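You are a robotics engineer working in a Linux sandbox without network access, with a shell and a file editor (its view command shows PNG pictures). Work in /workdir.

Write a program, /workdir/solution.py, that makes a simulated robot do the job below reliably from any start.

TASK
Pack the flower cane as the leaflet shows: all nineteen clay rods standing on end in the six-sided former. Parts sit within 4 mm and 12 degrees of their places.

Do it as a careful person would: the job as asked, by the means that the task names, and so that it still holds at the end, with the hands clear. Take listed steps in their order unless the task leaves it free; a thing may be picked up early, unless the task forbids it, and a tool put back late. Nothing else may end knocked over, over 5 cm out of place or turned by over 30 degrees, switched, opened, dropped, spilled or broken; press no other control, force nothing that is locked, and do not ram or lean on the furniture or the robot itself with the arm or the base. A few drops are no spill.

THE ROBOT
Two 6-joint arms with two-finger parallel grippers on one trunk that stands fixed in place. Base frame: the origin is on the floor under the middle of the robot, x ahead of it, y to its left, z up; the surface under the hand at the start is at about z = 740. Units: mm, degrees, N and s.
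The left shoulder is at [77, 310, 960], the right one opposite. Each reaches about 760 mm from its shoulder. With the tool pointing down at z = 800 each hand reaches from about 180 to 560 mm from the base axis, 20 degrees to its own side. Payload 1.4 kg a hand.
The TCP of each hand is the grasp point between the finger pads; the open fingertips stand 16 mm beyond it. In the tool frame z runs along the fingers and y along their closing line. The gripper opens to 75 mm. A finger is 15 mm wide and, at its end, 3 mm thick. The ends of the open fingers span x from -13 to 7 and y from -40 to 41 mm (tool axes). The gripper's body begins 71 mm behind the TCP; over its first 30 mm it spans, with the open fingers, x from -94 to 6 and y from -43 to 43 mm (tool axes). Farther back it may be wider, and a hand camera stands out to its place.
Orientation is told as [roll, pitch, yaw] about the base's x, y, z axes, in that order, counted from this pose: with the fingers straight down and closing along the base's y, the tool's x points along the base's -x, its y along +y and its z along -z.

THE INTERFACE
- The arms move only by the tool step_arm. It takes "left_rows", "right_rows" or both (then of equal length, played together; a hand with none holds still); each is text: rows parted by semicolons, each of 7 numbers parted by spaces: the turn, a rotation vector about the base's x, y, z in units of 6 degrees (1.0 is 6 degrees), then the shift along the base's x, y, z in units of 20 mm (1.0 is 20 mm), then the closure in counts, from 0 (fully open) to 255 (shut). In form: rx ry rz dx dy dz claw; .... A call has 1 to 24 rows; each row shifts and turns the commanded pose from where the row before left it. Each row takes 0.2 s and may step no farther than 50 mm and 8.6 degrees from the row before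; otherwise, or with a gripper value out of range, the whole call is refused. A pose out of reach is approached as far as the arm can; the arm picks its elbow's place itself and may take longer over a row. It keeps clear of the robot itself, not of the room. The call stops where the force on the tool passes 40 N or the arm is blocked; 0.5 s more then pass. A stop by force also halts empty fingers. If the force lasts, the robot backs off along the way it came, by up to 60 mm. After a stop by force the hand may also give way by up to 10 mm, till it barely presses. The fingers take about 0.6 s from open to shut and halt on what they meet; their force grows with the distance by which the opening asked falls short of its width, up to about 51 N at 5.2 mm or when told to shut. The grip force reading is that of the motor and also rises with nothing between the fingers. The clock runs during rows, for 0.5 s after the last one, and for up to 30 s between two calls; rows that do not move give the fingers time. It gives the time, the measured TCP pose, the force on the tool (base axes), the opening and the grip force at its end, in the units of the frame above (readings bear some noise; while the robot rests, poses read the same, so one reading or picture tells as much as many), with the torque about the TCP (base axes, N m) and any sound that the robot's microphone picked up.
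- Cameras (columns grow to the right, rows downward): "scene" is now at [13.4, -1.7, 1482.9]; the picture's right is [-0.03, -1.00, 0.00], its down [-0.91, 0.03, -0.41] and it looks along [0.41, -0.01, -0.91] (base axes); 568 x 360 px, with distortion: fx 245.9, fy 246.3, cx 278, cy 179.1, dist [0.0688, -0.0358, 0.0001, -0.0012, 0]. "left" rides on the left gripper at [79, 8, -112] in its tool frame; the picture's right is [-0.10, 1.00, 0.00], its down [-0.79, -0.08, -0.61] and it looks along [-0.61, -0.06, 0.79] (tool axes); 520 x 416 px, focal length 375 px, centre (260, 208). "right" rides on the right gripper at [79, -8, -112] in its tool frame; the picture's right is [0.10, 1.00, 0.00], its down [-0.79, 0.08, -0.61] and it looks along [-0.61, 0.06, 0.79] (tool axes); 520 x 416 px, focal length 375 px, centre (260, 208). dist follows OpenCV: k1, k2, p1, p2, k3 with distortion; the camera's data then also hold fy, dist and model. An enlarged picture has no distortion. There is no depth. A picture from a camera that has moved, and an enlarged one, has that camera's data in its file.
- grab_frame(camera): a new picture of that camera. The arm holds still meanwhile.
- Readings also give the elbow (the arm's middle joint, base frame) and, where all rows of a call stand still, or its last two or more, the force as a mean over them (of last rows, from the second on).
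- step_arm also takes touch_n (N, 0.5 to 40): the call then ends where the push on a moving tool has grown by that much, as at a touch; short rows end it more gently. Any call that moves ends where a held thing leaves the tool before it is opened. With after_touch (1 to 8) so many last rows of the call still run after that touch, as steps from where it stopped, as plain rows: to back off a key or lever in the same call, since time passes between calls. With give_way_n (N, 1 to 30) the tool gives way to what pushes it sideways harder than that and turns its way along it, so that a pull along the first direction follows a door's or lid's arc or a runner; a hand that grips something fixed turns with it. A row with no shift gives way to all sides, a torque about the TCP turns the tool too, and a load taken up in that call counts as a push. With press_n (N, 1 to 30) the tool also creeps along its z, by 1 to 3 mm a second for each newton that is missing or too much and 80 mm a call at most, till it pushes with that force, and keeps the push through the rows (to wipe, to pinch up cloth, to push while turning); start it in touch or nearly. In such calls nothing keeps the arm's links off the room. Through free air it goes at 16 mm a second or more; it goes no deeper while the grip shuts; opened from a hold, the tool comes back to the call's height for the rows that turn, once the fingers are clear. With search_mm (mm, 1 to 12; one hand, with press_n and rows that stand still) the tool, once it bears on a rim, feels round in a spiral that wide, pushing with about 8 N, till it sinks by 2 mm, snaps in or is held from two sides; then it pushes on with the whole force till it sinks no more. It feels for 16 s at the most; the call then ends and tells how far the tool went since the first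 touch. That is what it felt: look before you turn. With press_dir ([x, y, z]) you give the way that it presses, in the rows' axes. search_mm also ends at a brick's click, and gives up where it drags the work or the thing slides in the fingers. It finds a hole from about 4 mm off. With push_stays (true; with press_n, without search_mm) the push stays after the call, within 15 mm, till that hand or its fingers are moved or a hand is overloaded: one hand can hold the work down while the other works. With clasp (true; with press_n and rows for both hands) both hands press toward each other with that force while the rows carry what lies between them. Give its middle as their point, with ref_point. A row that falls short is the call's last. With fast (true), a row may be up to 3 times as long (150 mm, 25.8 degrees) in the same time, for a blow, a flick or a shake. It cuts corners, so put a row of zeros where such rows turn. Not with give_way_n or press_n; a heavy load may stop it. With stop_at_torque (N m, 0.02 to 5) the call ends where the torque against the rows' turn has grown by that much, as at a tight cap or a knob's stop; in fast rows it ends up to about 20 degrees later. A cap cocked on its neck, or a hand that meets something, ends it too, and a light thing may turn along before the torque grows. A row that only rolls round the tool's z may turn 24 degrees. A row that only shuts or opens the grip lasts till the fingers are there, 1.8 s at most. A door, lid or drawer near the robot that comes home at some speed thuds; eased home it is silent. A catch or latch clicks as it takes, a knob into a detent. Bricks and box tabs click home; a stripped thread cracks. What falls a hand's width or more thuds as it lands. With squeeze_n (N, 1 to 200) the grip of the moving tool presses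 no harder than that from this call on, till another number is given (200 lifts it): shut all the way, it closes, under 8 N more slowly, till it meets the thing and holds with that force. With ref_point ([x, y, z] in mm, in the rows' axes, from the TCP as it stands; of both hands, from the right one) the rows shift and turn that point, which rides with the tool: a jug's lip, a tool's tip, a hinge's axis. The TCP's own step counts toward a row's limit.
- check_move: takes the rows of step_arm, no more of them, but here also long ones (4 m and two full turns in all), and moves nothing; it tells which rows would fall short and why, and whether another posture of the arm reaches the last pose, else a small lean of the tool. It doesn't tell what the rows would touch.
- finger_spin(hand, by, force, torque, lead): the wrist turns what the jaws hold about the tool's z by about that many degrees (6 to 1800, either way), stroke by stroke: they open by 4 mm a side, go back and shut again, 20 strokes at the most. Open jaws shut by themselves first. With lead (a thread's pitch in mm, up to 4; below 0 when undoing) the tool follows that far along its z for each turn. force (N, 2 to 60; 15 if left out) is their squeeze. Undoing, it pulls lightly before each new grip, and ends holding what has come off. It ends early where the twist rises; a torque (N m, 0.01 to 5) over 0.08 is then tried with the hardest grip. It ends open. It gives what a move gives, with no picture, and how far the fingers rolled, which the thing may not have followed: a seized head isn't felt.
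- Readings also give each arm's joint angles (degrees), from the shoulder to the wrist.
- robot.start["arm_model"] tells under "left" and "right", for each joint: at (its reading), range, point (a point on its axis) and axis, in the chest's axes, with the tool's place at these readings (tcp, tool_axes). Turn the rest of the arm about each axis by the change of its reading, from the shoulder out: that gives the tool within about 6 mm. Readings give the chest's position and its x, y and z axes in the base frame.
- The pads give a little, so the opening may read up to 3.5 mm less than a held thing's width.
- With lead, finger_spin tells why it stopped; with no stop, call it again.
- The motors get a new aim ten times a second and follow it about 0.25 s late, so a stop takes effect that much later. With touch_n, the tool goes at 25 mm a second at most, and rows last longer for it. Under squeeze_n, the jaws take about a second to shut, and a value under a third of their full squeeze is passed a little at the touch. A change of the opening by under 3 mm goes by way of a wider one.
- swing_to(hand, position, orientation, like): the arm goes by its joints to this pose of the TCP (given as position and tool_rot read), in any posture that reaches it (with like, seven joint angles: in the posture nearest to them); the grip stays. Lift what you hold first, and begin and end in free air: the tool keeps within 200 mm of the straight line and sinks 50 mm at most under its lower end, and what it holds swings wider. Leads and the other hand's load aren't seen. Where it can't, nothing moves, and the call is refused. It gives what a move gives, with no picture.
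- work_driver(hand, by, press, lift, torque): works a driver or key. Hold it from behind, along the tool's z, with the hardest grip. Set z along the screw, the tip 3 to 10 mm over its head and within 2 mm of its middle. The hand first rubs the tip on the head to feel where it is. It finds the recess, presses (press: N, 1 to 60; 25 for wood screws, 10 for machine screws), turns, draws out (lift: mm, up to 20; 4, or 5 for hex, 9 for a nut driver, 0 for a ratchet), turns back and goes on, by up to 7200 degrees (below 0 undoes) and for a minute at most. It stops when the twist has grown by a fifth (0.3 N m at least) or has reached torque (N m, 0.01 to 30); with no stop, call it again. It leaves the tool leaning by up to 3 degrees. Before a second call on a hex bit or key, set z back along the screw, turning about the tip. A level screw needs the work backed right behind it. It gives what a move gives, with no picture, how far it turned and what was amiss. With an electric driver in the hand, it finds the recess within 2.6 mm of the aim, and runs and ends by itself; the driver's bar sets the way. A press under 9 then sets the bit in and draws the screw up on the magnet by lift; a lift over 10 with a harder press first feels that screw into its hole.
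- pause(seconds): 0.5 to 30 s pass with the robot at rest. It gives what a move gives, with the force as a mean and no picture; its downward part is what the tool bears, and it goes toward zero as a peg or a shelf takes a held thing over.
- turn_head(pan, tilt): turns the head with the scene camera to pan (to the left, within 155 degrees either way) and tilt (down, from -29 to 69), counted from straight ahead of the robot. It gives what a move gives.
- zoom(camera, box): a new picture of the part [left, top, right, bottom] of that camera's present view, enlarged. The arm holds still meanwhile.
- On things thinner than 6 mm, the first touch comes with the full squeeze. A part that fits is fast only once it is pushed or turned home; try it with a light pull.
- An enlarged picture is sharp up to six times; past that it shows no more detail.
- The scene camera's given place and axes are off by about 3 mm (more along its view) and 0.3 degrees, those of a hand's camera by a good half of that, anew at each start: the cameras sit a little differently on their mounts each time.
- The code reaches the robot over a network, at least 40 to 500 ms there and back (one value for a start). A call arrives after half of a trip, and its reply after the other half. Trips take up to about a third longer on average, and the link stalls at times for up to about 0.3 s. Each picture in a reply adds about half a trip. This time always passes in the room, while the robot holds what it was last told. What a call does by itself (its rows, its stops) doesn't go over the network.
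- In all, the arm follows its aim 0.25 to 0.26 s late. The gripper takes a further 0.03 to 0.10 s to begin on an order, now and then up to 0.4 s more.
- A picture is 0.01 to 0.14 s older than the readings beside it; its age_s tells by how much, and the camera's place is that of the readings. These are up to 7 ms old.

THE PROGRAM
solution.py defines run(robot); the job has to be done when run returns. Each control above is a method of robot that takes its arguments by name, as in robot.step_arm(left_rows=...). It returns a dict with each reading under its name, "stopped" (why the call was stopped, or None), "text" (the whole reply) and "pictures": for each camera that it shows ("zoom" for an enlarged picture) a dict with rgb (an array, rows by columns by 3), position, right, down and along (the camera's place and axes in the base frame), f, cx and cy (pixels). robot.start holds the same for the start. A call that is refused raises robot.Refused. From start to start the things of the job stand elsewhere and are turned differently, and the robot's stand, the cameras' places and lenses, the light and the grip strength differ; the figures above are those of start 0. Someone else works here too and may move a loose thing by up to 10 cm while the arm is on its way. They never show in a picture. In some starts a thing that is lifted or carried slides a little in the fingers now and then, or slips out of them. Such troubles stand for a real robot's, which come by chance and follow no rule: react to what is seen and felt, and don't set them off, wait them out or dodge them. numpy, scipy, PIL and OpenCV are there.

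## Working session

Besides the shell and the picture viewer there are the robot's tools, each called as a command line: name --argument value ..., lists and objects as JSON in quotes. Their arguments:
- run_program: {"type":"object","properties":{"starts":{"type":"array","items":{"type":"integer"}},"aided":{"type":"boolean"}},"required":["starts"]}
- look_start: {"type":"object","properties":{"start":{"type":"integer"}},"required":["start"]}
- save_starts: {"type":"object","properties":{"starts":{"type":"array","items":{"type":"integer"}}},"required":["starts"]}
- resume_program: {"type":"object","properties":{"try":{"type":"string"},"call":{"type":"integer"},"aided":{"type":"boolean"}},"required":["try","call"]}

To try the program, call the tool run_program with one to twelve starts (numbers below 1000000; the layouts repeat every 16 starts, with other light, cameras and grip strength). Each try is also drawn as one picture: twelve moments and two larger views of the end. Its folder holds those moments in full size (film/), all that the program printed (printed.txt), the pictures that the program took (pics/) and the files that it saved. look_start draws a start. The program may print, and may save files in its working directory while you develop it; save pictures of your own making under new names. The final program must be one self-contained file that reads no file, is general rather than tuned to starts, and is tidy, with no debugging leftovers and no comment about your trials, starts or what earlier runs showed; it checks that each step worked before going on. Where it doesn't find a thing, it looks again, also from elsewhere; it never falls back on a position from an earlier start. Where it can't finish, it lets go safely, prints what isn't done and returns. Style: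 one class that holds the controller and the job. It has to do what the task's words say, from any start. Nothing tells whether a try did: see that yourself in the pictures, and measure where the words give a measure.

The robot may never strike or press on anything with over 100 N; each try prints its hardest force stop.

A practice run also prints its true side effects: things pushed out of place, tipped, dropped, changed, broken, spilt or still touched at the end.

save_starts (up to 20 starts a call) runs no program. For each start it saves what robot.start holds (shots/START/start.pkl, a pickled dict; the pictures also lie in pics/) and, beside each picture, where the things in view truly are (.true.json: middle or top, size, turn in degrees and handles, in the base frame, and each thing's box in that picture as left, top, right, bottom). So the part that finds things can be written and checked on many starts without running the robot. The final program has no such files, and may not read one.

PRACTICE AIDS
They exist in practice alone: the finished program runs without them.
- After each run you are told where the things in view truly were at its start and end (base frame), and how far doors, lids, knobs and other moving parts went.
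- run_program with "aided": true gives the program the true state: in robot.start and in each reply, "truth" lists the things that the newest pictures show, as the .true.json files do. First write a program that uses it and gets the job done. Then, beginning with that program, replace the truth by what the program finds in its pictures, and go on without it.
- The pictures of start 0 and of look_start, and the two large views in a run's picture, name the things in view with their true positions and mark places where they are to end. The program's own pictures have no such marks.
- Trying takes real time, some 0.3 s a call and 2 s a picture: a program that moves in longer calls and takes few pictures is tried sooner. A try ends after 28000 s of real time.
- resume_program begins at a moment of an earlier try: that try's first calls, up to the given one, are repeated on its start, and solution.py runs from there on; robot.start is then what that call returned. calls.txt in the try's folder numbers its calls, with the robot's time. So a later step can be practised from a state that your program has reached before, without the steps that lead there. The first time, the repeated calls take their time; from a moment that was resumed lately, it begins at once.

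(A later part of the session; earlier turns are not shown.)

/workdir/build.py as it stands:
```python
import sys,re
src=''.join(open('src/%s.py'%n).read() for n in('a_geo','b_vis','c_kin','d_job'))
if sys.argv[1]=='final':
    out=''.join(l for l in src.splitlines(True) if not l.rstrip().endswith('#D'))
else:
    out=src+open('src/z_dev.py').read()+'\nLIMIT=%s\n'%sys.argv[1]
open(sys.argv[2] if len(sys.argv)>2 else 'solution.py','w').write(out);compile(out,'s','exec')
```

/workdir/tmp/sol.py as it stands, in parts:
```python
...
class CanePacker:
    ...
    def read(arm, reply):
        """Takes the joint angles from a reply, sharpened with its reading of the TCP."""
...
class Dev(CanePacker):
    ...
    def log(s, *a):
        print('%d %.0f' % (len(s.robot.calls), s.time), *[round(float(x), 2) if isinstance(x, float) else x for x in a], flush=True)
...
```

```bash
cd /workdir && ls runs runs/014_start160 | head -80; cat runs/014_start160/printed.txt | head -120; cat tmp/t_plan.py; cat tmp/t_mv.py; cat tmp/mo.py
```

```text
runs:
002_start1
003_start0
004_start10
005_start10
006_start10
007_start7
007_start8
008_start10
009_start12
009_start14
009_start2
009_start3
010_start101
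010_start103
010_start110
010_start124
010_start136
010_start147
011_start160
011_start161
011_start162
011_start164
011_start166
011_start169
011_start170
011_start171
011_start173
011_start175
012_start160
013_start160
013_start161
013_start162
014_start160

runs/014_start160:
calls.txt
dbg
dbg_0015_1.jpg
dbg_0017_2.jpg
dbg_0019_3.jpg
dbg_0021_4.jpg
dbg_0023_5.jpg
dbg_0026_6.jpg
dbg_0033_7.jpg
dbg_0035_8.jpg
dbg_0039_9.jpg
dbg_0047_10.jpg
dbg_0055_11.jpg
dbg_0055_12.jpg
dbg_0058_13.jpg
dbg_0065_14.jpg
dbg_0067_15.jpg
dbg_0070_16.jpg
dbg_0078_17.jpg
dbg_0086_18.jpg
dbg_0086_19.jpg
film
film.png
log.pkl
pics
printed.txt
solution.py
2 0   travel 1 14.0 [30. 30.]
3 7   travel 1 14.0 [30. 30.]
12 10 survey [515.67 -97.71] 0.04 19 52 []
12 10 plan filler 30 right [ 509.01 -293.05  763.  ] cost 7.7 width 44.6 True tilt 25
12 10   travel 1 14.0 [30. 30.]
15 27 fingers 1.0 [ 2.03 -0.61 -2.16]
15 27   travel 1 14.0 [30. 30.]
17 31   former 1 150 0.96 427 [ 6.45 11.12 12.39  1.32 -5.02  2.66]
17 31   travel 1 14.0 [30. 30.]
19 36   former 1 31 0.91 456 [ 5.06 -2.38 -1.19 -1.32 -1.86 -0.02]
19 36   travel 1 14.0 [30. 30.]
21 42   former 1 24 0.98 444 [ 1.4   2.77  1.34  0.64 -0.44  0.27]
21 42 calibrated right [-0.68  0.51  0.1   4.11 -0.12 -1.7   0.53  0.    0.13 -0.22  0.48  0.08  0.11  0.09  0.17  0.09 14.15  3.3   1.39 -2.47  0.37 -0.7  -0.15 -0.07  0.48 -0.09 -0.39 -0.44 -0.15  0.07 -0.14]
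21 42   travel 2 2.0 [30.   15.18]
23 47   fits filler [(np.float64(0.98), np.float64(0.83), np.float64(1.98), -77)]
23 47   rod 19 [-5.95 -4.06 -0.8  -0.    0.    3.19]
23 47 plan filler 30 right [ 506.83 -295.33  762.42] cost 6.4 width 14.4 True tilt -5
23 47   travel 2 2.0 [12.29 15.19]
26 55   fits filler [(np.float64(0.97), np.float64(0.64), np.float64(1.97), -77)]
26 55   rod 16 [ 2.48  0.56 -1.23  0.   -0.    0.13]
26 55 plan filler 30 right [ 509.31 -294.77  761.19] cost 6.8 width 14.4 True tilt 0
28 59   settle 1 [ 1.12  0.15  1.92  0.09 -0.14 -0.13]
30 64   settle 1 [-0.3   0.    0.44 -0.17  0.42  0.18]
31 66   grip 14.2 14.4
33 69   held 1 0.99 80 [ 1.44  0.04 -0.23 -0.19  0.56  0.1 ] gap 14.2
33 69 insert cost 6.0 drop 2.5 room 2.5 [-2.  0.] [0.6 0. ]
33 69   travel 2 7.6 [30. 30.]
35 75   still held 0.98 80 0.5 [ 0.19 -0.22  0.29 -0.17 -0.25 -0.14]
35 75   former 1 26 0.85 310 [ 4.34  4.47 -0.1  -0.    0.06  0.13]
36 78   settle 0 [ 0.24  0.51  0.62 -0.12  0.33  0.08]
38 83   settle 1 [-0.12  0.05  2.01  0.58 -0.08  0.15]
39 83   still held 0.94 76 0.6 [ 0.13 -0.11  0.43  0.38 -0.03  0.07]
39 83   former 1 15 0.9 260 [-1.5   0.08 -0.66 -0.16  0.09  0.03]
46 98   settle 6 [-0.51  0.95 -2.63  0.09  0.08  0.07]
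47 98   still held 0.93 62 0.5 [-0.07  0.12  0.09  0.16 -0.09 -0.03]
47 98   former 1 12 0.94 262 [ 0.98 -0.59 -0.6   0.02  0.1  -0.07]
52 108   settle 5 [-0.99  0.47 -7.12  0.76  0.34  0.08]
52 108   release [ 1.49 -0.24  9.62 -0.76 -0.34 -0.08]
55 113   former 1 40 0.75 243 [ 1.1   2.95 -0.96 -0.02  0.45  0.07]
55 113   placed filler 30 0.96 110 [ 0.65 -1.86 -0.06  0.11  0.37  0.36]
55 113 plan filler -30 right [ 516.62 -349.14  763.  ] cost 0.9 width 14.4 True tilt 20
55 113   travel 2 2.0 [27.56  9.11]
58 121   fits filler [(np.float64(0.99), np.float64(0.75), np.float64(1.99), -89)]
58 121   rod 16 [ 0.01 -5.5  -0.34 -0.   -0.    0.6 ]
58 121 plan filler -30 right [ 516.76 -352.71  762.69] cost 0.8 width 14.4 True tilt 20
59 124   settle 0 [ 0.26 -1.19 -0.06  0.32  0.02 -0.11]
62 130   settle 2 [ 0.65 -0.35 -0.04 -0.27  0.01 -0.25]
63 133   grip 14.2 14.4
65 136   held 1 0.96 90 [ 1.43 -0.28  0.13  1.54  0.23  0.26] gap 14.2
65 136 insert cost 0.7 drop 2.5 room 2.5 [-2. -0.] [0.6 0. ]
65 136   travel 2 2.0 [30.   14.37]
67 141   still held 0.68 64 0.7 [-0.19 -0.46  0.22 -0.25  0.04  0.15]
67 141   former 1 18 0.95 323 [-1.22  1.13 -0.35  0.   -0.19  0.13]
68 144   settle 0 [ 0.12  0.21  1.83  0.22 -0.15 -0.2 ]
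69 147   settle 0 [-0.16 -0.01  0.04 -0.01  0.15  0.  ]
70 147   still held 0.89 84 0.5 [-0.21 -0.4   0.27 -0.01  0.04  0.08]
70 147   former 1 10 0.98 336 [ 0.19 -0.17 -0.56  0.27  0.02  0.05]
77 162   settle 6 [ 0.28 -0.98  1.25  0.18 -0.09  0.53]
78 162   still held 0.88 79 1.5 [-0.05  0.49 -0.28  0.62  0.65  0.46]
78 162   former 1 10 0.97 310 [-0.63  0.04 -0.22  0.01  0.03  0.  ]
83 172   settle 5 [ 0.63 -0.23  1.44  0.58  0.04  0.47]
83 172   release [-0.04  0.4   1.06 -0.58 -0.04 -0.47]
86 177   former 1 25 0.84 225 [-0.9  -0.2   0.28 -0.24 -0.18 -0.08]
86 177   placed filler -30 0.82 97 [-0.25  0.1   0.19  0.09  0.06 -0.03]
86 177 plan filler 90 right [ 501.97 -237.53  763.  ] cost 9.7 width 44.6 True tilt -15
86 177   travel 2 2.0 [22.37 10.05]
Traceback (most recent call last):
  File "solution.py", line 1570, in run
    job.run()
    ~~~~~~~^^
  File "solution.py", line 1521, in run
    self.fill(self.next_slot())
    ~~~~~~~~~^^^^^^^^^^^^^^^^^^
  File "solution.py", line 1510, in fill
    arm, direct = self.take(slot, self.plan(slot, rods))
                  ~~~~~~~~~^^^^^^^^^^^^^^^^^^^^^^^^^^^^^
  File "solution.py", line 1390, in take
    self.travel(arm, hover, plan.width + JAW_PLAY)
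    ~~~~~~~~~~~^^^^^^^^^^^^^^^^^^^^^^^^^^^^^^^^^^^
  File "solution.py", line 1012, in travel
    self.cross(arm, goal, gap)
    ~~~~~~~~~~^^^^^^^^^^^^^^^^
  File "solution.py", line 1033, in cross
    self.move(arm, max(found, key=lambda f: f[0])[1])
    ~~~~~~~~~^^^^^^^^^^^^^^^^^^^^^^^^^^^^^^^^^^^^^^^^
  File "solution.py", line 958, in move
    self.send(arm, np.vstack([commands, commands[-1]]))
    ~~~~~~~~~^^^^^^^^^^^^^^^^^^^^^^^^^^^^^^^^^^^^^^^^^^
  File "solution.py", line 914, in send
    reply = self.robot.step_arm(**{arm.side + "_rows": rows}, **options)
  File "solution.py", line 1539, in call
    r = getattr(s._r, name)(**k)
Refused: row 4 steps farther than a row can; nothing moved
wall 191 cpu 14
import sys,glob,os
os.system('python build.py 19 tmp/sol.py');exec(open('tmp/sol.py').read())
class Fake:
    Refused=KeyError
    def __init__(s,st,log):
        s.start=st;s.calls=[];s.P=[l for l in log if l[0]=='grab_frame'][0][2];s.Z=[l[2] for l in log if l[0]=='zoom' and l[1]['camera']=='scene']
    def turn_head(s,**k):pass
    def grab_frame(s,**k):return s.P
    def zoom(s,**k):return s.Z.pop(0)
for f in sorted(glob.glob('runs/01[01]*/log.pkl')):
    if sys.argv[1:] and f[14:17] not in sys.argv[1:]: continue
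    st,log=pickle.load(open(f,'rb'));j=Dev(Fake(st,log));j.log=lambda *a:0;t0=time.time()
    for a in j.arms:a.parked=True
    j.survey();out=[]
    while j.open_slots():
        slot=j.next_slot();rods=[r for r in j.loose if r.kind==slot.kind];s=''
        for _ in range(3):
            try:p=j.plan(slot,rods)
            except RuntimeError as e: s+='FAIL';p=None;break
            for a in j.arms:a.parked=a is not p.arm
            s+=p.arm.side[0].upper()+'%d'%np.degrees(np.arcsin(-(p.rod.pose@p.grip)[2,0])).round()+('' if stands(p.rod.pose) else 'ly')+('w' if p.width>25 else '')
            j.loose=[r for r in j.loose if r is not p.rod]
            if p.direct: s+=':%.0f'%p.cost;break
            g=Record(poses=p.grip[None],widths=np.array([p.width]),costs=np.zeros(1))
            c,_,pl=j.best_staging(p.arm,p.rod,g,np.zeros(1),*j.staging(p.rod,slot));pl=pl@END_OVER_END if pl[2,2]<0 else pl
            rods=[Record(kind=slot.kind,pose=pl,sure=False)];j.loose+=rods;s+='>'
        slot.rod=Record(kind=slot.kind,pose=j.former@slot.place);out.append(s)
    print(f[14:17],j.former[:2,3].round(),len(j.spots),'%.0fs'%(time.time()-t0),' '.join(out),flush=True)
import pickle,sys,numpy as np
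np.set_printoptions(precision=2,suppress=True,linewidth=220,floatmode='fixed',sign=' ')
st,calls,moves,snaps=pickle.load(open(sys.argv[1]+'/log.pkl','rb'))
for side,d,way,lag,cq,miss,free,u in moves[int(sys.argv[2]):int(sys.argv[3])]:
    print(side[0],int(free),'step',np.clip(d,-9,9),'miss',miss,'c-q',cq)
import sys
from PIL import Image
def mont(files,out,cols=2,scale=1.0):
    ims=[Image.open(f).convert('RGB') for f in files]
    w=max(i.width for i in ims);h=max(i.height for i in ims)
    rows=(len(ims)+cols-1)//cols
    M=Image.new('RGB',(w*cols,h*rows))
    for k,i in enumerate(ims): M.paste(i,((k%cols)*w,(k//cols)*h))
    if scale!=1: M=M.resize((int(M.width*scale),int(M.height*scale)),Image.LANCZOS)
    M.save(out)
if __name__=='__main__':
    mont(sys.argv[4:],sys.argv[1],int(sys.argv[2]),float(sys.argv[3]))
```

```bash
cd /workdir && python tmp/t_mv.py runs/014_start160 0 80; python tmp/mo.py tmp/m.png 3 1 runs/014_start160/dbg_0035_8.jpg runs/014_start160/dbg_0047_10.jpg runs/014_start160/dbg_0055_12.jpg runs/014_start160/dbg_0067_15.jpg runs/014_start160/dbg_0078_17.jpg runs/014_start160/dbg_0086_19.jpg
```

```text
l 1 step [ 9.00 -9.00  9.00  4.35 -0.58 -9.00] miss [ 0.58  0.72  0.03  0.07 -0.12 -0.14] c-q [ 0.70 -0.94  0.72  0.61 -0.70 -0.72]
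r 1 step [-9.00 -2.40 -6.62  8.01  0.27 -9.00] miss [-0.05  0.62 -0.45  0.07  0.15  0.24] c-q [-0.38 -1.02 -1.19  0.61  0.73 -0.38]
r 1 step [ 9.00  8.33  9.00 -9.00  0.15 -9.00] miss [ 0.05 -0.43 -0.04 -0.03 -1.37  0.05] c-q [ 0.34  0.80  0.67 -0.73 -0.51 -0.45]
r 1 step [-4.84  9.00 -9.00 -9.00 -1.37  3.87] miss [ 0.23  0.34 -0.36  0.02 -0.04 -0.40] c-q [-0.21  1.31 -1.31 -0.70 -0.63  0.29]
r 1 step [-6.65  6.37 -9.00  9.00  9.00  9.00] miss [ 0.06  0.25  0.03  0.03  0.63 -0.03] c-q [-0.25  1.39 -1.12  0.61  0.66  0.44]
r 1 step [ 9.00  0.24  0.07 -0.40 -9.00 -9.00] miss [ 0.04 -1.05  0.14  0.17 -0.14 -0.28] c-q [ 0.34  0.30  0.80 -0.55 -0.74 -0.73]
r 1 step [-9.00  0.09  7.94 -2.58 -6.77 -9.00] miss [ 0.39  0.52  0.10 -0.07 -0.04 -0.07] c-q [-0.00  1.26  0.83 -0.70 -0.71 -0.66]
r 1 step [-2.43  9.00 -9.00  9.00  9.00  9.00] miss [-0.35  0.49 -0.06 -0.01  0.41  0.17] c-q [-0.37  1.47  0.73 -0.67  0.74  0.61]
r 1 step [-0.58 -3.93  9.00 -9.00  1.36  0.55] miss [-0.18 -0.51 -0.11  0.13  0.19 -0.31] c-q [-0.38 -1.78  0.66 -0.54  0.73  0.26]
r 1 step [-0.11 -0.55  0.00  0.00  0.00 -0.39] miss [ 0.06 -0.08 -0.31  0.20 -0.08 -0.20] c-q [-0.27 -1.62  0.12 -0.14  0.37 -0.81]
r 1 step [-0.01  1.40  0.71 -2.23  0.11 -0.12] miss [ 0.01  0.29 -0.51 -0.03  0.18  0.06] c-q [-0.16  1.52  0.25 -0.64  0.80 -0.67]
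r 1 step [ 0.00  0.00  0.00 -0.49  0.19  0.00] miss [ 0.09  0.02 -0.13  0.25 -0.24  0.02] c-q [-0.03  0.93  0.03 -0.40  0.52 -0.38]
r 1 step [ 0.05 -3.30 -4.61  8.27 -0.20  0.10] miss [-0.08 -0.38 -0.03  0.01 -0.08 -0.15] c-q [ 0.28 -1.93 -1.16  0.61 -0.77  0.26]
r 1 step [ 9.00  9.00 -9.00  9.00  0.28  9.00] miss [ 0.10 -0.35  0.72 -0.33 -0.32  0.18] c-q [ 0.37  1.06 -0.50  0.30  0.34  0.49]
r 1 step [ 0.28  3.98 -6.05  2.14 -0.29  0.11] miss [ 0.11  1.66 -3.44  2.11 -0.12 -0.02] c-q [ 0.41  2.76 -3.95  2.37 -0.83  0.39]
r 1 step [ 0.10  1.04  4.73 -5.44 -0.12 -0.02] miss [-0.16 -1.09 -0.02 -0.89  0.36  0.33] c-q [ 0.27  0.99  0.47 -1.32 -0.47 -0.39]
r 1 step [ 0.00 -1.09  0.00 -0.84  0.00  0.00] miss [-0.05 -0.15 -0.22  0.36  0.22  0.04] c-q [ 0.13 -1.90  0.08 -0.58 -0.10 -0.20]
r 0 step [-0.10  1.01 -1.03  0.09  0.50  0.27] miss [ 0.01  0.54 -0.48 -0.06  0.29  0.25] c-q [-0.29  2.00 -2.19  1.16  0.73  0.63]
r 1 step [ 0.00  0.54 -0.50  0.00  0.31  0.32] miss [-0.02 -0.66  1.93 -0.97  0.30  0.32] c-q [-0.19  0.87 -0.02 -0.21  0.73  0.69]
r 1 step [ 0.00  0.42  0.00  0.00  0.22 -0.31] miss [ 0.01  0.09 -0.77  0.17  0.12  0.15] c-q [-0.11  1.26 -0.70  0.03  0.71 -0.41]
r 1 step [ 0.00 -0.41  0.00  0.00  0.14  0.82] miss [ 0.08  0.63 -0.32  0.18 -0.32  0.19] c-q [-0.01 -1.24 -0.71  0.19  0.39  0.72]
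r 1 step [ 0.00  0.44  0.00  0.00  0.00  0.29] miss [-0.16 -0.38 -0.12 -0.04 -0.04  0.02] c-q [-0.11  0.86 -0.54  0.07  0.20  0.65]
r 1 step [ 0.00 -0.45  0.00  0.00 -0.59  0.14] miss [ 0.04  0.05 -0.17 -0.10 -0.17 -0.15] c-q [-0.04 -1.49 -0.47 -0.05 -0.77  0.51]
r 1 step [ 0.00  0.00  0.00 -0.38  0.00 -0.51] miss [ 0.15  0.41 -0.27  0.09 -0.02 -0.06] c-q [ 0.08 -0.51 -0.53 -0.66 -0.48 -0.53]
r 1 step [ 0.00  0.26  0.00  0.00  0.00  0.58] miss [-0.20 -0.05 -0.80  0.74  0.01  0.34] c-q [-0.09  1.00 -1.04  0.29 -0.28  0.89]
r 1 step [ 0.00 -0.33  0.00  0.00 -0.51 -0.22] miss [ 0.09  0.23 -0.65  0.28 -0.43  0.05] c-q [ 0.01 -1.30 -1.21  0.44 -1.07 -0.46]
r 1 step [ 0.00 -0.17  0.00  0.00 -0.21  0.40] miss [-0.01 -0.15  0.80 -0.66 -0.06  0.01] c-q [-0.00 -1.54 -0.00 -0.35 -0.94  0.74]
r 1 step [ 0.00  0.20  0.00  0.00  0.00  0.24] miss [-0.13 -0.29 -0.45  0.18  0.10 -0.07] c-q [-0.09  0.75 -0.40 -0.04 -0.48  0.67]
r 1 step [ 0.00  0.00 -0.69  0.00 -0.31 -0.85] miss [ 0.06  0.40  0.85 -0.95 -0.02  0.06] c-q [-0.01  0.82 -0.12 -0.91 -0.93 -0.43]
r 1 step [ 0.08  1.20 -9.00  9.00 -0.02 -0.03] miss [-0.11  2.19 -5.11  4.83  0.24  0.10] c-q [ 0.25  2.94 -5.11  5.69 -0.71 -0.36]
r 1 step [-9.00 -9.00  9.00 -9.00  2.71 -9.00] miss [ 0.03 -0.37  0.08 -0.13  0.30  0.07] c-q [-0.27  1.57  0.55 -0.83  0.78 -0.34]
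r 1 step [-1.04 -0.10  1.12 -1.72  0.91  1.61] miss [-0.30  0.14 -0.23  0.16  0.36  0.07] c-q [-0.47 -1.35  0.30 -0.61  0.97  0.77]
r 1 step [-0.29  1.96  0.81 -2.71  0.36  0.06] miss [ 0.06 -0.19  0.00 -0.03 -0.20 -0.20] c-q [-0.34  1.57  0.41 -0.72  0.63  0.55]
r 1 step [ 0.00 -0.19  0.00  0.00  0.00  0.00] miss [ 0.10 -0.12 -0.15  0.06 -0.01 -0.01] c-q [-0.14 -1.52  0.11 -0.37  0.37  0.32]
r 1 step [ 0.00 -0.22  0.00  0.00  0.23  0.00] miss [-0.08  0.01 -0.03 -0.00  0.07 -0.02] c-q [-0.13 -1.46  0.03 -0.22  0.79  0.18]
r 1 step [-0.08 -4.54 -3.65  8.26 -0.59 -0.12] miss [ 0.17 -0.15  0.40 -0.36  0.12  0.12] c-q [-0.25 -1.60 -1.40  0.86 -0.71 -0.26]
r 1 step [ 9.00  9.00 -9.00  9.00  9.00  9.00] miss [-0.56 -0.26  0.07  0.23  0.08 -0.01] c-q [-0.07  1.42  0.47 -0.49  0.82  0.64]
r 1 step [-0.31 -0.25  1.98 -1.89 -0.00 -0.12] miss [ 0.00 -0.44  0.43 -0.30 -0.02 -0.20] c-q [-0.30 -1.94  0.83 -0.88  0.47 -0.50]
r 1 step [-0.00  1.68  3.62 -5.61 -0.02 -0.20] miss [-0.02  0.07 -0.14  0.16  0.10  0.00] c-q [-0.19  1.60  0.51 -0.59 -0.68 -0.41]
r 0 step [-0.38  1.07 -0.46 -0.48  0.42  0.34] miss [-0.27  0.11  0.26 -0.07  0.00  0.16] c-q [-0.48  1.67 -1.34 -0.73  0.79  0.79]
r 1 step [-0.30  0.36  0.00  0.00  0.00  0.00] miss [-0.38  0.13  0.15  0.09 -0.05 -0.03] c-q [-0.55  1.69 -0.67 -0.36  0.43  0.44]
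r 1 step [-0.46  0.32  0.00  0.00  0.00 -0.60] miss [-0.32  0.08  0.01  0.04 -0.02 -0.10] c-q [-0.63  1.70 -0.39 -0.17  0.24 -0.50]
r 1 step [ 0.00  0.00  0.00  0.00 -0.93 -0.61] miss [ 0.17  0.02 -0.05 -0.09 -0.70  0.28] c-q [-0.27  1.04 -0.28 -0.19 -1.34 -0.20]
r 1 step [ 0.00  0.00  0.00  0.00 -0.14  0.85] miss [-0.03 -0.05  0.13 -0.11 -0.05  0.29] c-q [-0.18  0.58 -0.05 -0.22 -1.07  0.90]
r 1 step [ 0.00  0.00  0.00  0.00 -0.16  0.19] miss [ 0.06 -0.03  0.03 -0.05 -0.18  0.19] c-q [-0.07  0.32 -0.00 -0.18 -1.21  0.94]
r 1 step [ 0.00  0.00  0.00  0.00  0.00  0.34] miss [-0.11 -0.04  0.07 -0.03 -0.01  0.04] c-q [-0.11  0.16  0.07 -0.13 -0.73  0.89]
r 1 step [ 0.00  0.00  0.00  0.00 -0.37 -0.53] miss [ 0.04  0.00 -0.03 -0.02 -0.20  0.06] c-q [-0.05  0.09  0.01 -0.10 -1.30 -0.27]
r 1 step [ 0.00  0.00  0.00  0.00  0.00  0.39] miss [-0.04  0.04 -0.06  0.01 -0.03 -0.01] c-q [-0.05  0.09 -0.05 -0.05 -0.81  0.87]
r 1 step [ 0.00  0.00  0.00  0.00 -0.13  0.00] miss [-0.02 -0.04  0.09 -0.09 -0.07 -0.03] c-q [-0.04  0.02  0.05 -0.12 -1.28  0.49]
r 1 step [ 0.00  0.00  0.00  0.00  0.00  0.26] miss [-0.11 -0.01  0.01  0.00  0.05  0.15] c-q [-0.09  0.00  0.04 -0.07 -0.72  1.01]
r 1 step [ 0.00  0.00  0.00  0.00 -0.31  0.00] miss [-0.01  0.01 -0.03 -0.11 -0.19 -0.05] c-q [-0.07  0.01 -0.01 -0.15 -1.42  0.56]
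r 1 step [-0.01 -2.29 -3.19  5.48  0.93  0.03] miss [ 0.04  0.27 -0.33  0.08 -0.08 -0.40] c-q [-0.02 -1.48 -1.88  1.11  0.71  0.58]
```

View /workdir/tmp/m.png

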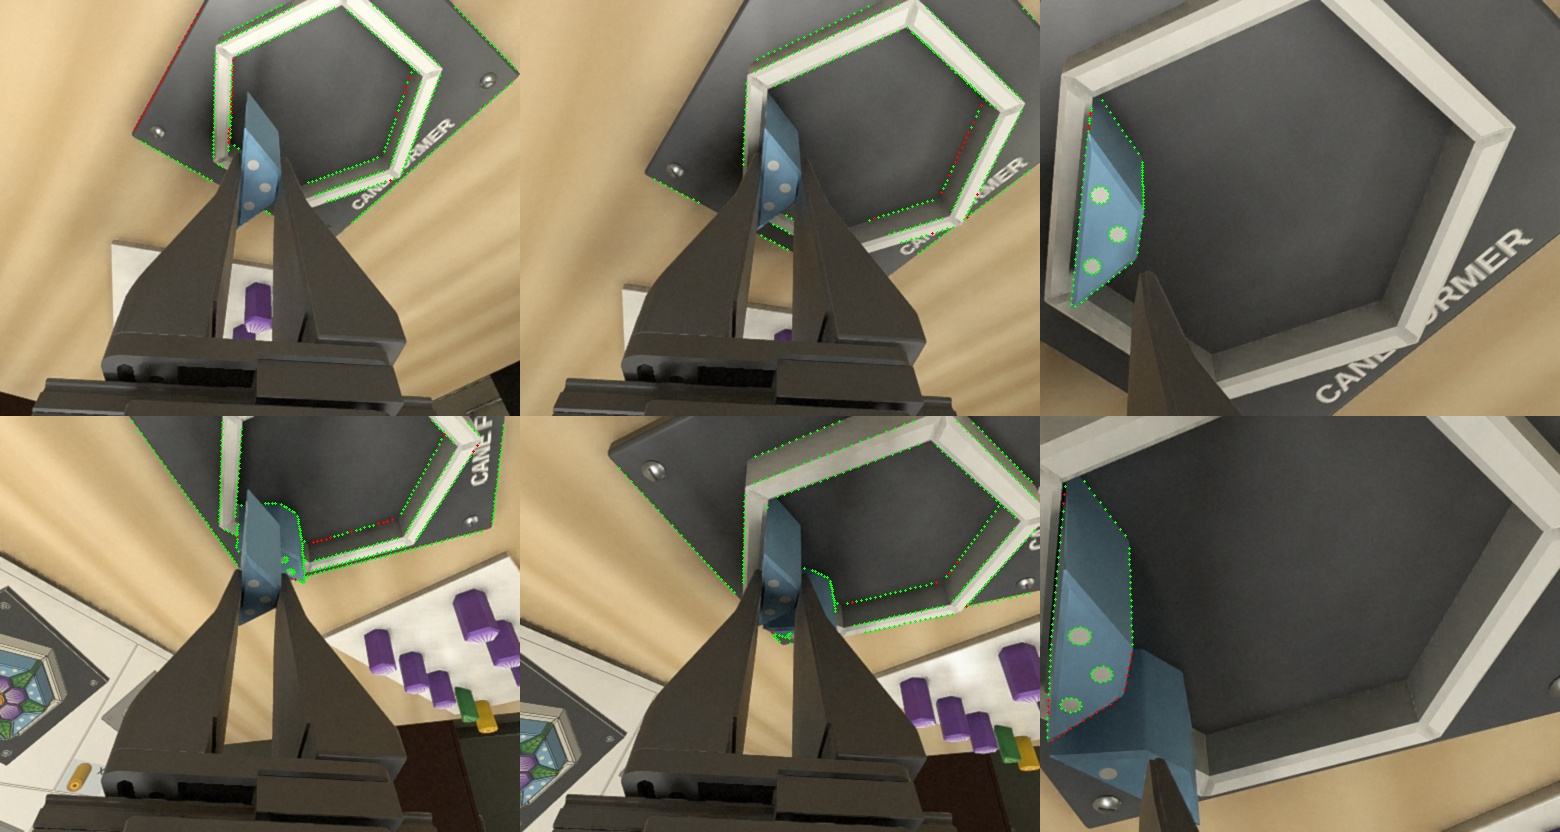

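View /workdir/start0/pics/000_scene.png

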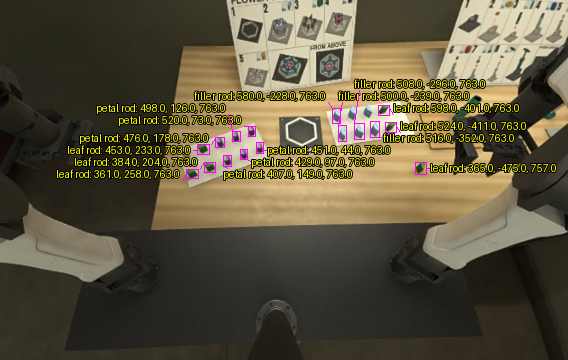

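```bash
cd /workdir && cat > tmp/t_bend.py <<'E'
import pickle,sys,numpy as np,os
os.system('python build.py 19 tmp/sol.py');exec(open('tmp/sol.py').read())
st,calls,moves,snaps=pickle.load(open(sys.argv[1]+'/log.pkl','rb'))
for side,d,way,lag,cq,miss,free,u in moves:
    print(side[0],'goal bend %.1f'%(u[2]+76.24),'got %.1f'%(u[2]-miss[2]+76.24),'u',u,'cq',cq)
E
python tmp/t_bend.py runs/014_start160 | sed -n 5,34p; cat runs/014_start160/calls.txt | sed -n 34,40p | cut -c1-400; ls dev tmp
```

```text
r goal bend 64.3 got 64.2 u [ 17.06  40.55 -11.98 -42.34  19.42  62.83] cq [-0.25  1.39 -1.12  0.61  0.66  0.44]
r goal bend 64.3 got 64.2 u [ 32.36  40.54 -11.95 -42.76 -17.91 -59.18] cq [ 0.34  0.3   0.8  -0.55 -0.74 -0.73]
r goal bend 72.1 got 72.0 u [  4.95  41.68  -4.11 -45.51 -24.53 -81.43] cq [-0.    1.26  0.83 -0.7  -0.71 -0.66]
r goal bend 45.0 got 45.1 u [  2.13  57.18 -31.24 -26.26  -0.81  13.87] cq [-0.37  1.47  0.73 -0.67  0.74  0.61]
r goal bend 54.6 got 54.7 u [  1.89  52.76 -21.66 -36.34   0.14  14.25] cq [-0.38 -1.78  0.66 -0.54  0.73  0.26]
r goal bend 54.7 got 55.0 u [  1.97  52.72 -21.55 -36.47  -0.05  14.16] cq [-0.27 -1.62  0.12 -0.14  0.37 -0.81]
r goal bend 55.7 got 56.2 u [  1.9   54.19 -20.53 -38.9    0.14  14.24] cq [-0.16  1.52  0.25 -0.64  0.8  -0.67]
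r goal bend 56.2 got 56.4 u [  1.89  53.9  -20.02 -39.36   0.15  14.18] cq [-0.03  0.93  0.03 -0.4   0.52 -0.38]
r goal bend 51.8 got 51.8 u [  1.9   50.6  -24.48 -31.35   0.14  14.24] cq [ 0.28 -1.93 -1.16  0.61 -0.77  0.26]
r goal bend 20.4 got 19.7 u [ 29.84  66.32 -55.84 -16.06   0.5   93.14] cq [ 0.37  1.06 -0.5   0.3   0.34  0.49]
r goal bend 13.6 got 17.1 u [ 30.    70.65 -62.61 -13.59   0.53  93.06] cq [ 0.41  2.76 -3.95  2.37 -0.83  0.39]
r goal bend 21.8 got 21.8 u [ 30.    70.03 -54.44 -21.14   0.53  93.06] cq [ 0.27  0.99  0.47 -1.32 -0.47 -0.39]
r goal bend 21.8 got 22.0 u [ 30.16  70.03 -54.43 -21.1    0.17  92.73] cq [ 0.13 -1.9   0.08 -0.58 -0.1  -0.2 ]
r goal bend 21.0 got 21.5 u [ 30.11  71.16 -55.24 -21.39   0.45  92.96] cq [-0.29  2.   -2.19  1.16  0.73  0.63]
r goal bend 21.0 got 19.0 u [ 30.1   71.15 -55.27 -21.33   0.47  93.03] cq [-0.19  0.87 -0.02 -0.21  0.73  0.69]
r goal bend 19.0 got 19.8 u [ 30.12  72.23 -57.2  -20.36   0.39  92.4 ] cq [-0.11  1.26 -0.7   0.03  0.71 -0.41]
r goal bend 19.8 got 20.1 u [ 30.12  71.72 -56.43 -20.52   0.4   93.07] cq [-0.01 -1.24 -0.71  0.19  0.39  0.72]
r goal bend 20.1 got 20.3 u [ 30.04  71.53 -56.11 -20.71   0.72  93.16] cq [-0.11  0.86 -0.54  0.07  0.2   0.65]
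r goal bend 20.3 got 20.4 u [ 30.2   71.46 -55.99 -20.66   0.17  93.28] cq [-0.04 -1.49 -0.47 -0.05 -0.77  0.51]
r goal bend 20.4 got 20.7 u [ 30.16  71.42 -55.82 -20.94   0.34  92.92] cq [ 0.08 -0.51 -0.53 -0.66 -0.48 -0.53]
r goal bend 20.7 got 21.5 u [ 30.01  71.27 -55.55 -21.04   0.37  93.56] cq [-0.09  1.   -1.04  0.29 -0.28  0.89]
r goal bend 21.5 got 22.1 u [ 30.21  70.99 -54.75 -21.78  -0.15  92.99] cq [ 0.01 -1.3  -1.21  0.44 -1.07 -0.46]
r goal bend 22.1 got 21.3 u [ 30.12  70.59 -54.1  -22.06   0.07  93.34] cq [-0.   -1.54 -0.   -0.35 -0.94  0.74]
r goal bend 21.3 got 21.8 u [ 30.13  70.94 -54.9  -21.4    0.14  93.56] cq [-0.09  0.75 -0.4  -0.04 -0.48  0.67]
r goal bend 21.1 got 20.2 u [ 30.25  71.22 -55.14 -21.58  -0.28  92.79] cq [-0.01  0.82 -0.12 -0.91 -0.93 -0.43]
r goal bend 10.2 got 15.3 u [ 30.19  72.22 -66.06 -11.95  -0.26  92.73] cq [ 0.25  2.94 -5.11  5.69 -0.71 -0.36]
r goal bend 82.4 got 82.3 u [ -5.98  36.28   6.12 -67.2    2.19   8.53] cq [-0.27  1.57  0.55 -0.83  0.78 -0.34]
r goal bend 83.4 got 83.6 u [ -7.05  36.55   7.16 -68.8    2.8   10.07] cq [-0.47 -1.35  0.3  -0.61  0.97  0.77]
r goal bend 84.4 got 84.4 u [ -7.04  38.37   8.21 -71.67   2.8   10.06] cq [-0.34  1.57  0.41 -0.72  0.63  0.55]
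r goal bend 84.4 got 84.6 u [ -7.1   38.37   8.21 -71.64   3.01  10.26] cq [-0.14 -1.52  0.11 -0.37  0.37  0.32]
34 75.0 s step_arm
35 75.3 s grab_frame
36 77.8 s step_arm
37 80.8 s step_arm
38 83.0 s step_arm
39 83.3 s grab_frame
40 85.7 s step_arm
dev:
e1.py
e2.py
e3.py
e4.py
e5.py
e6.py
e7.py
e8.py
kin.py
v1.py
vis0.py
xlib.py

tmp:
a.png
b.png
col.py
fing.pkl
fitfing.py
fitformer.py
fitrods.py
fitshape.py
fitshape2.py
geo.py
k1.py
k2.py
k3.py
k4.py
k5.py
kin0.py
m.png
m0.png
m1.png
m2.py
mo.py
mont.py
o1.txt
o2.txt
ortho.py
plot.py
px.pkl
s_centre.png
s_filler.png
s_leaf.png
s_petal.png
shape_centre.pkl
shape_filler.pkl
shape_leaf.pkl
shape_petal.pkl
sol.py
t.py
t2.py
t_bend.py
t_cls.py
t_col.py
t_mv.py
t_plan.py
t_scene.py
```

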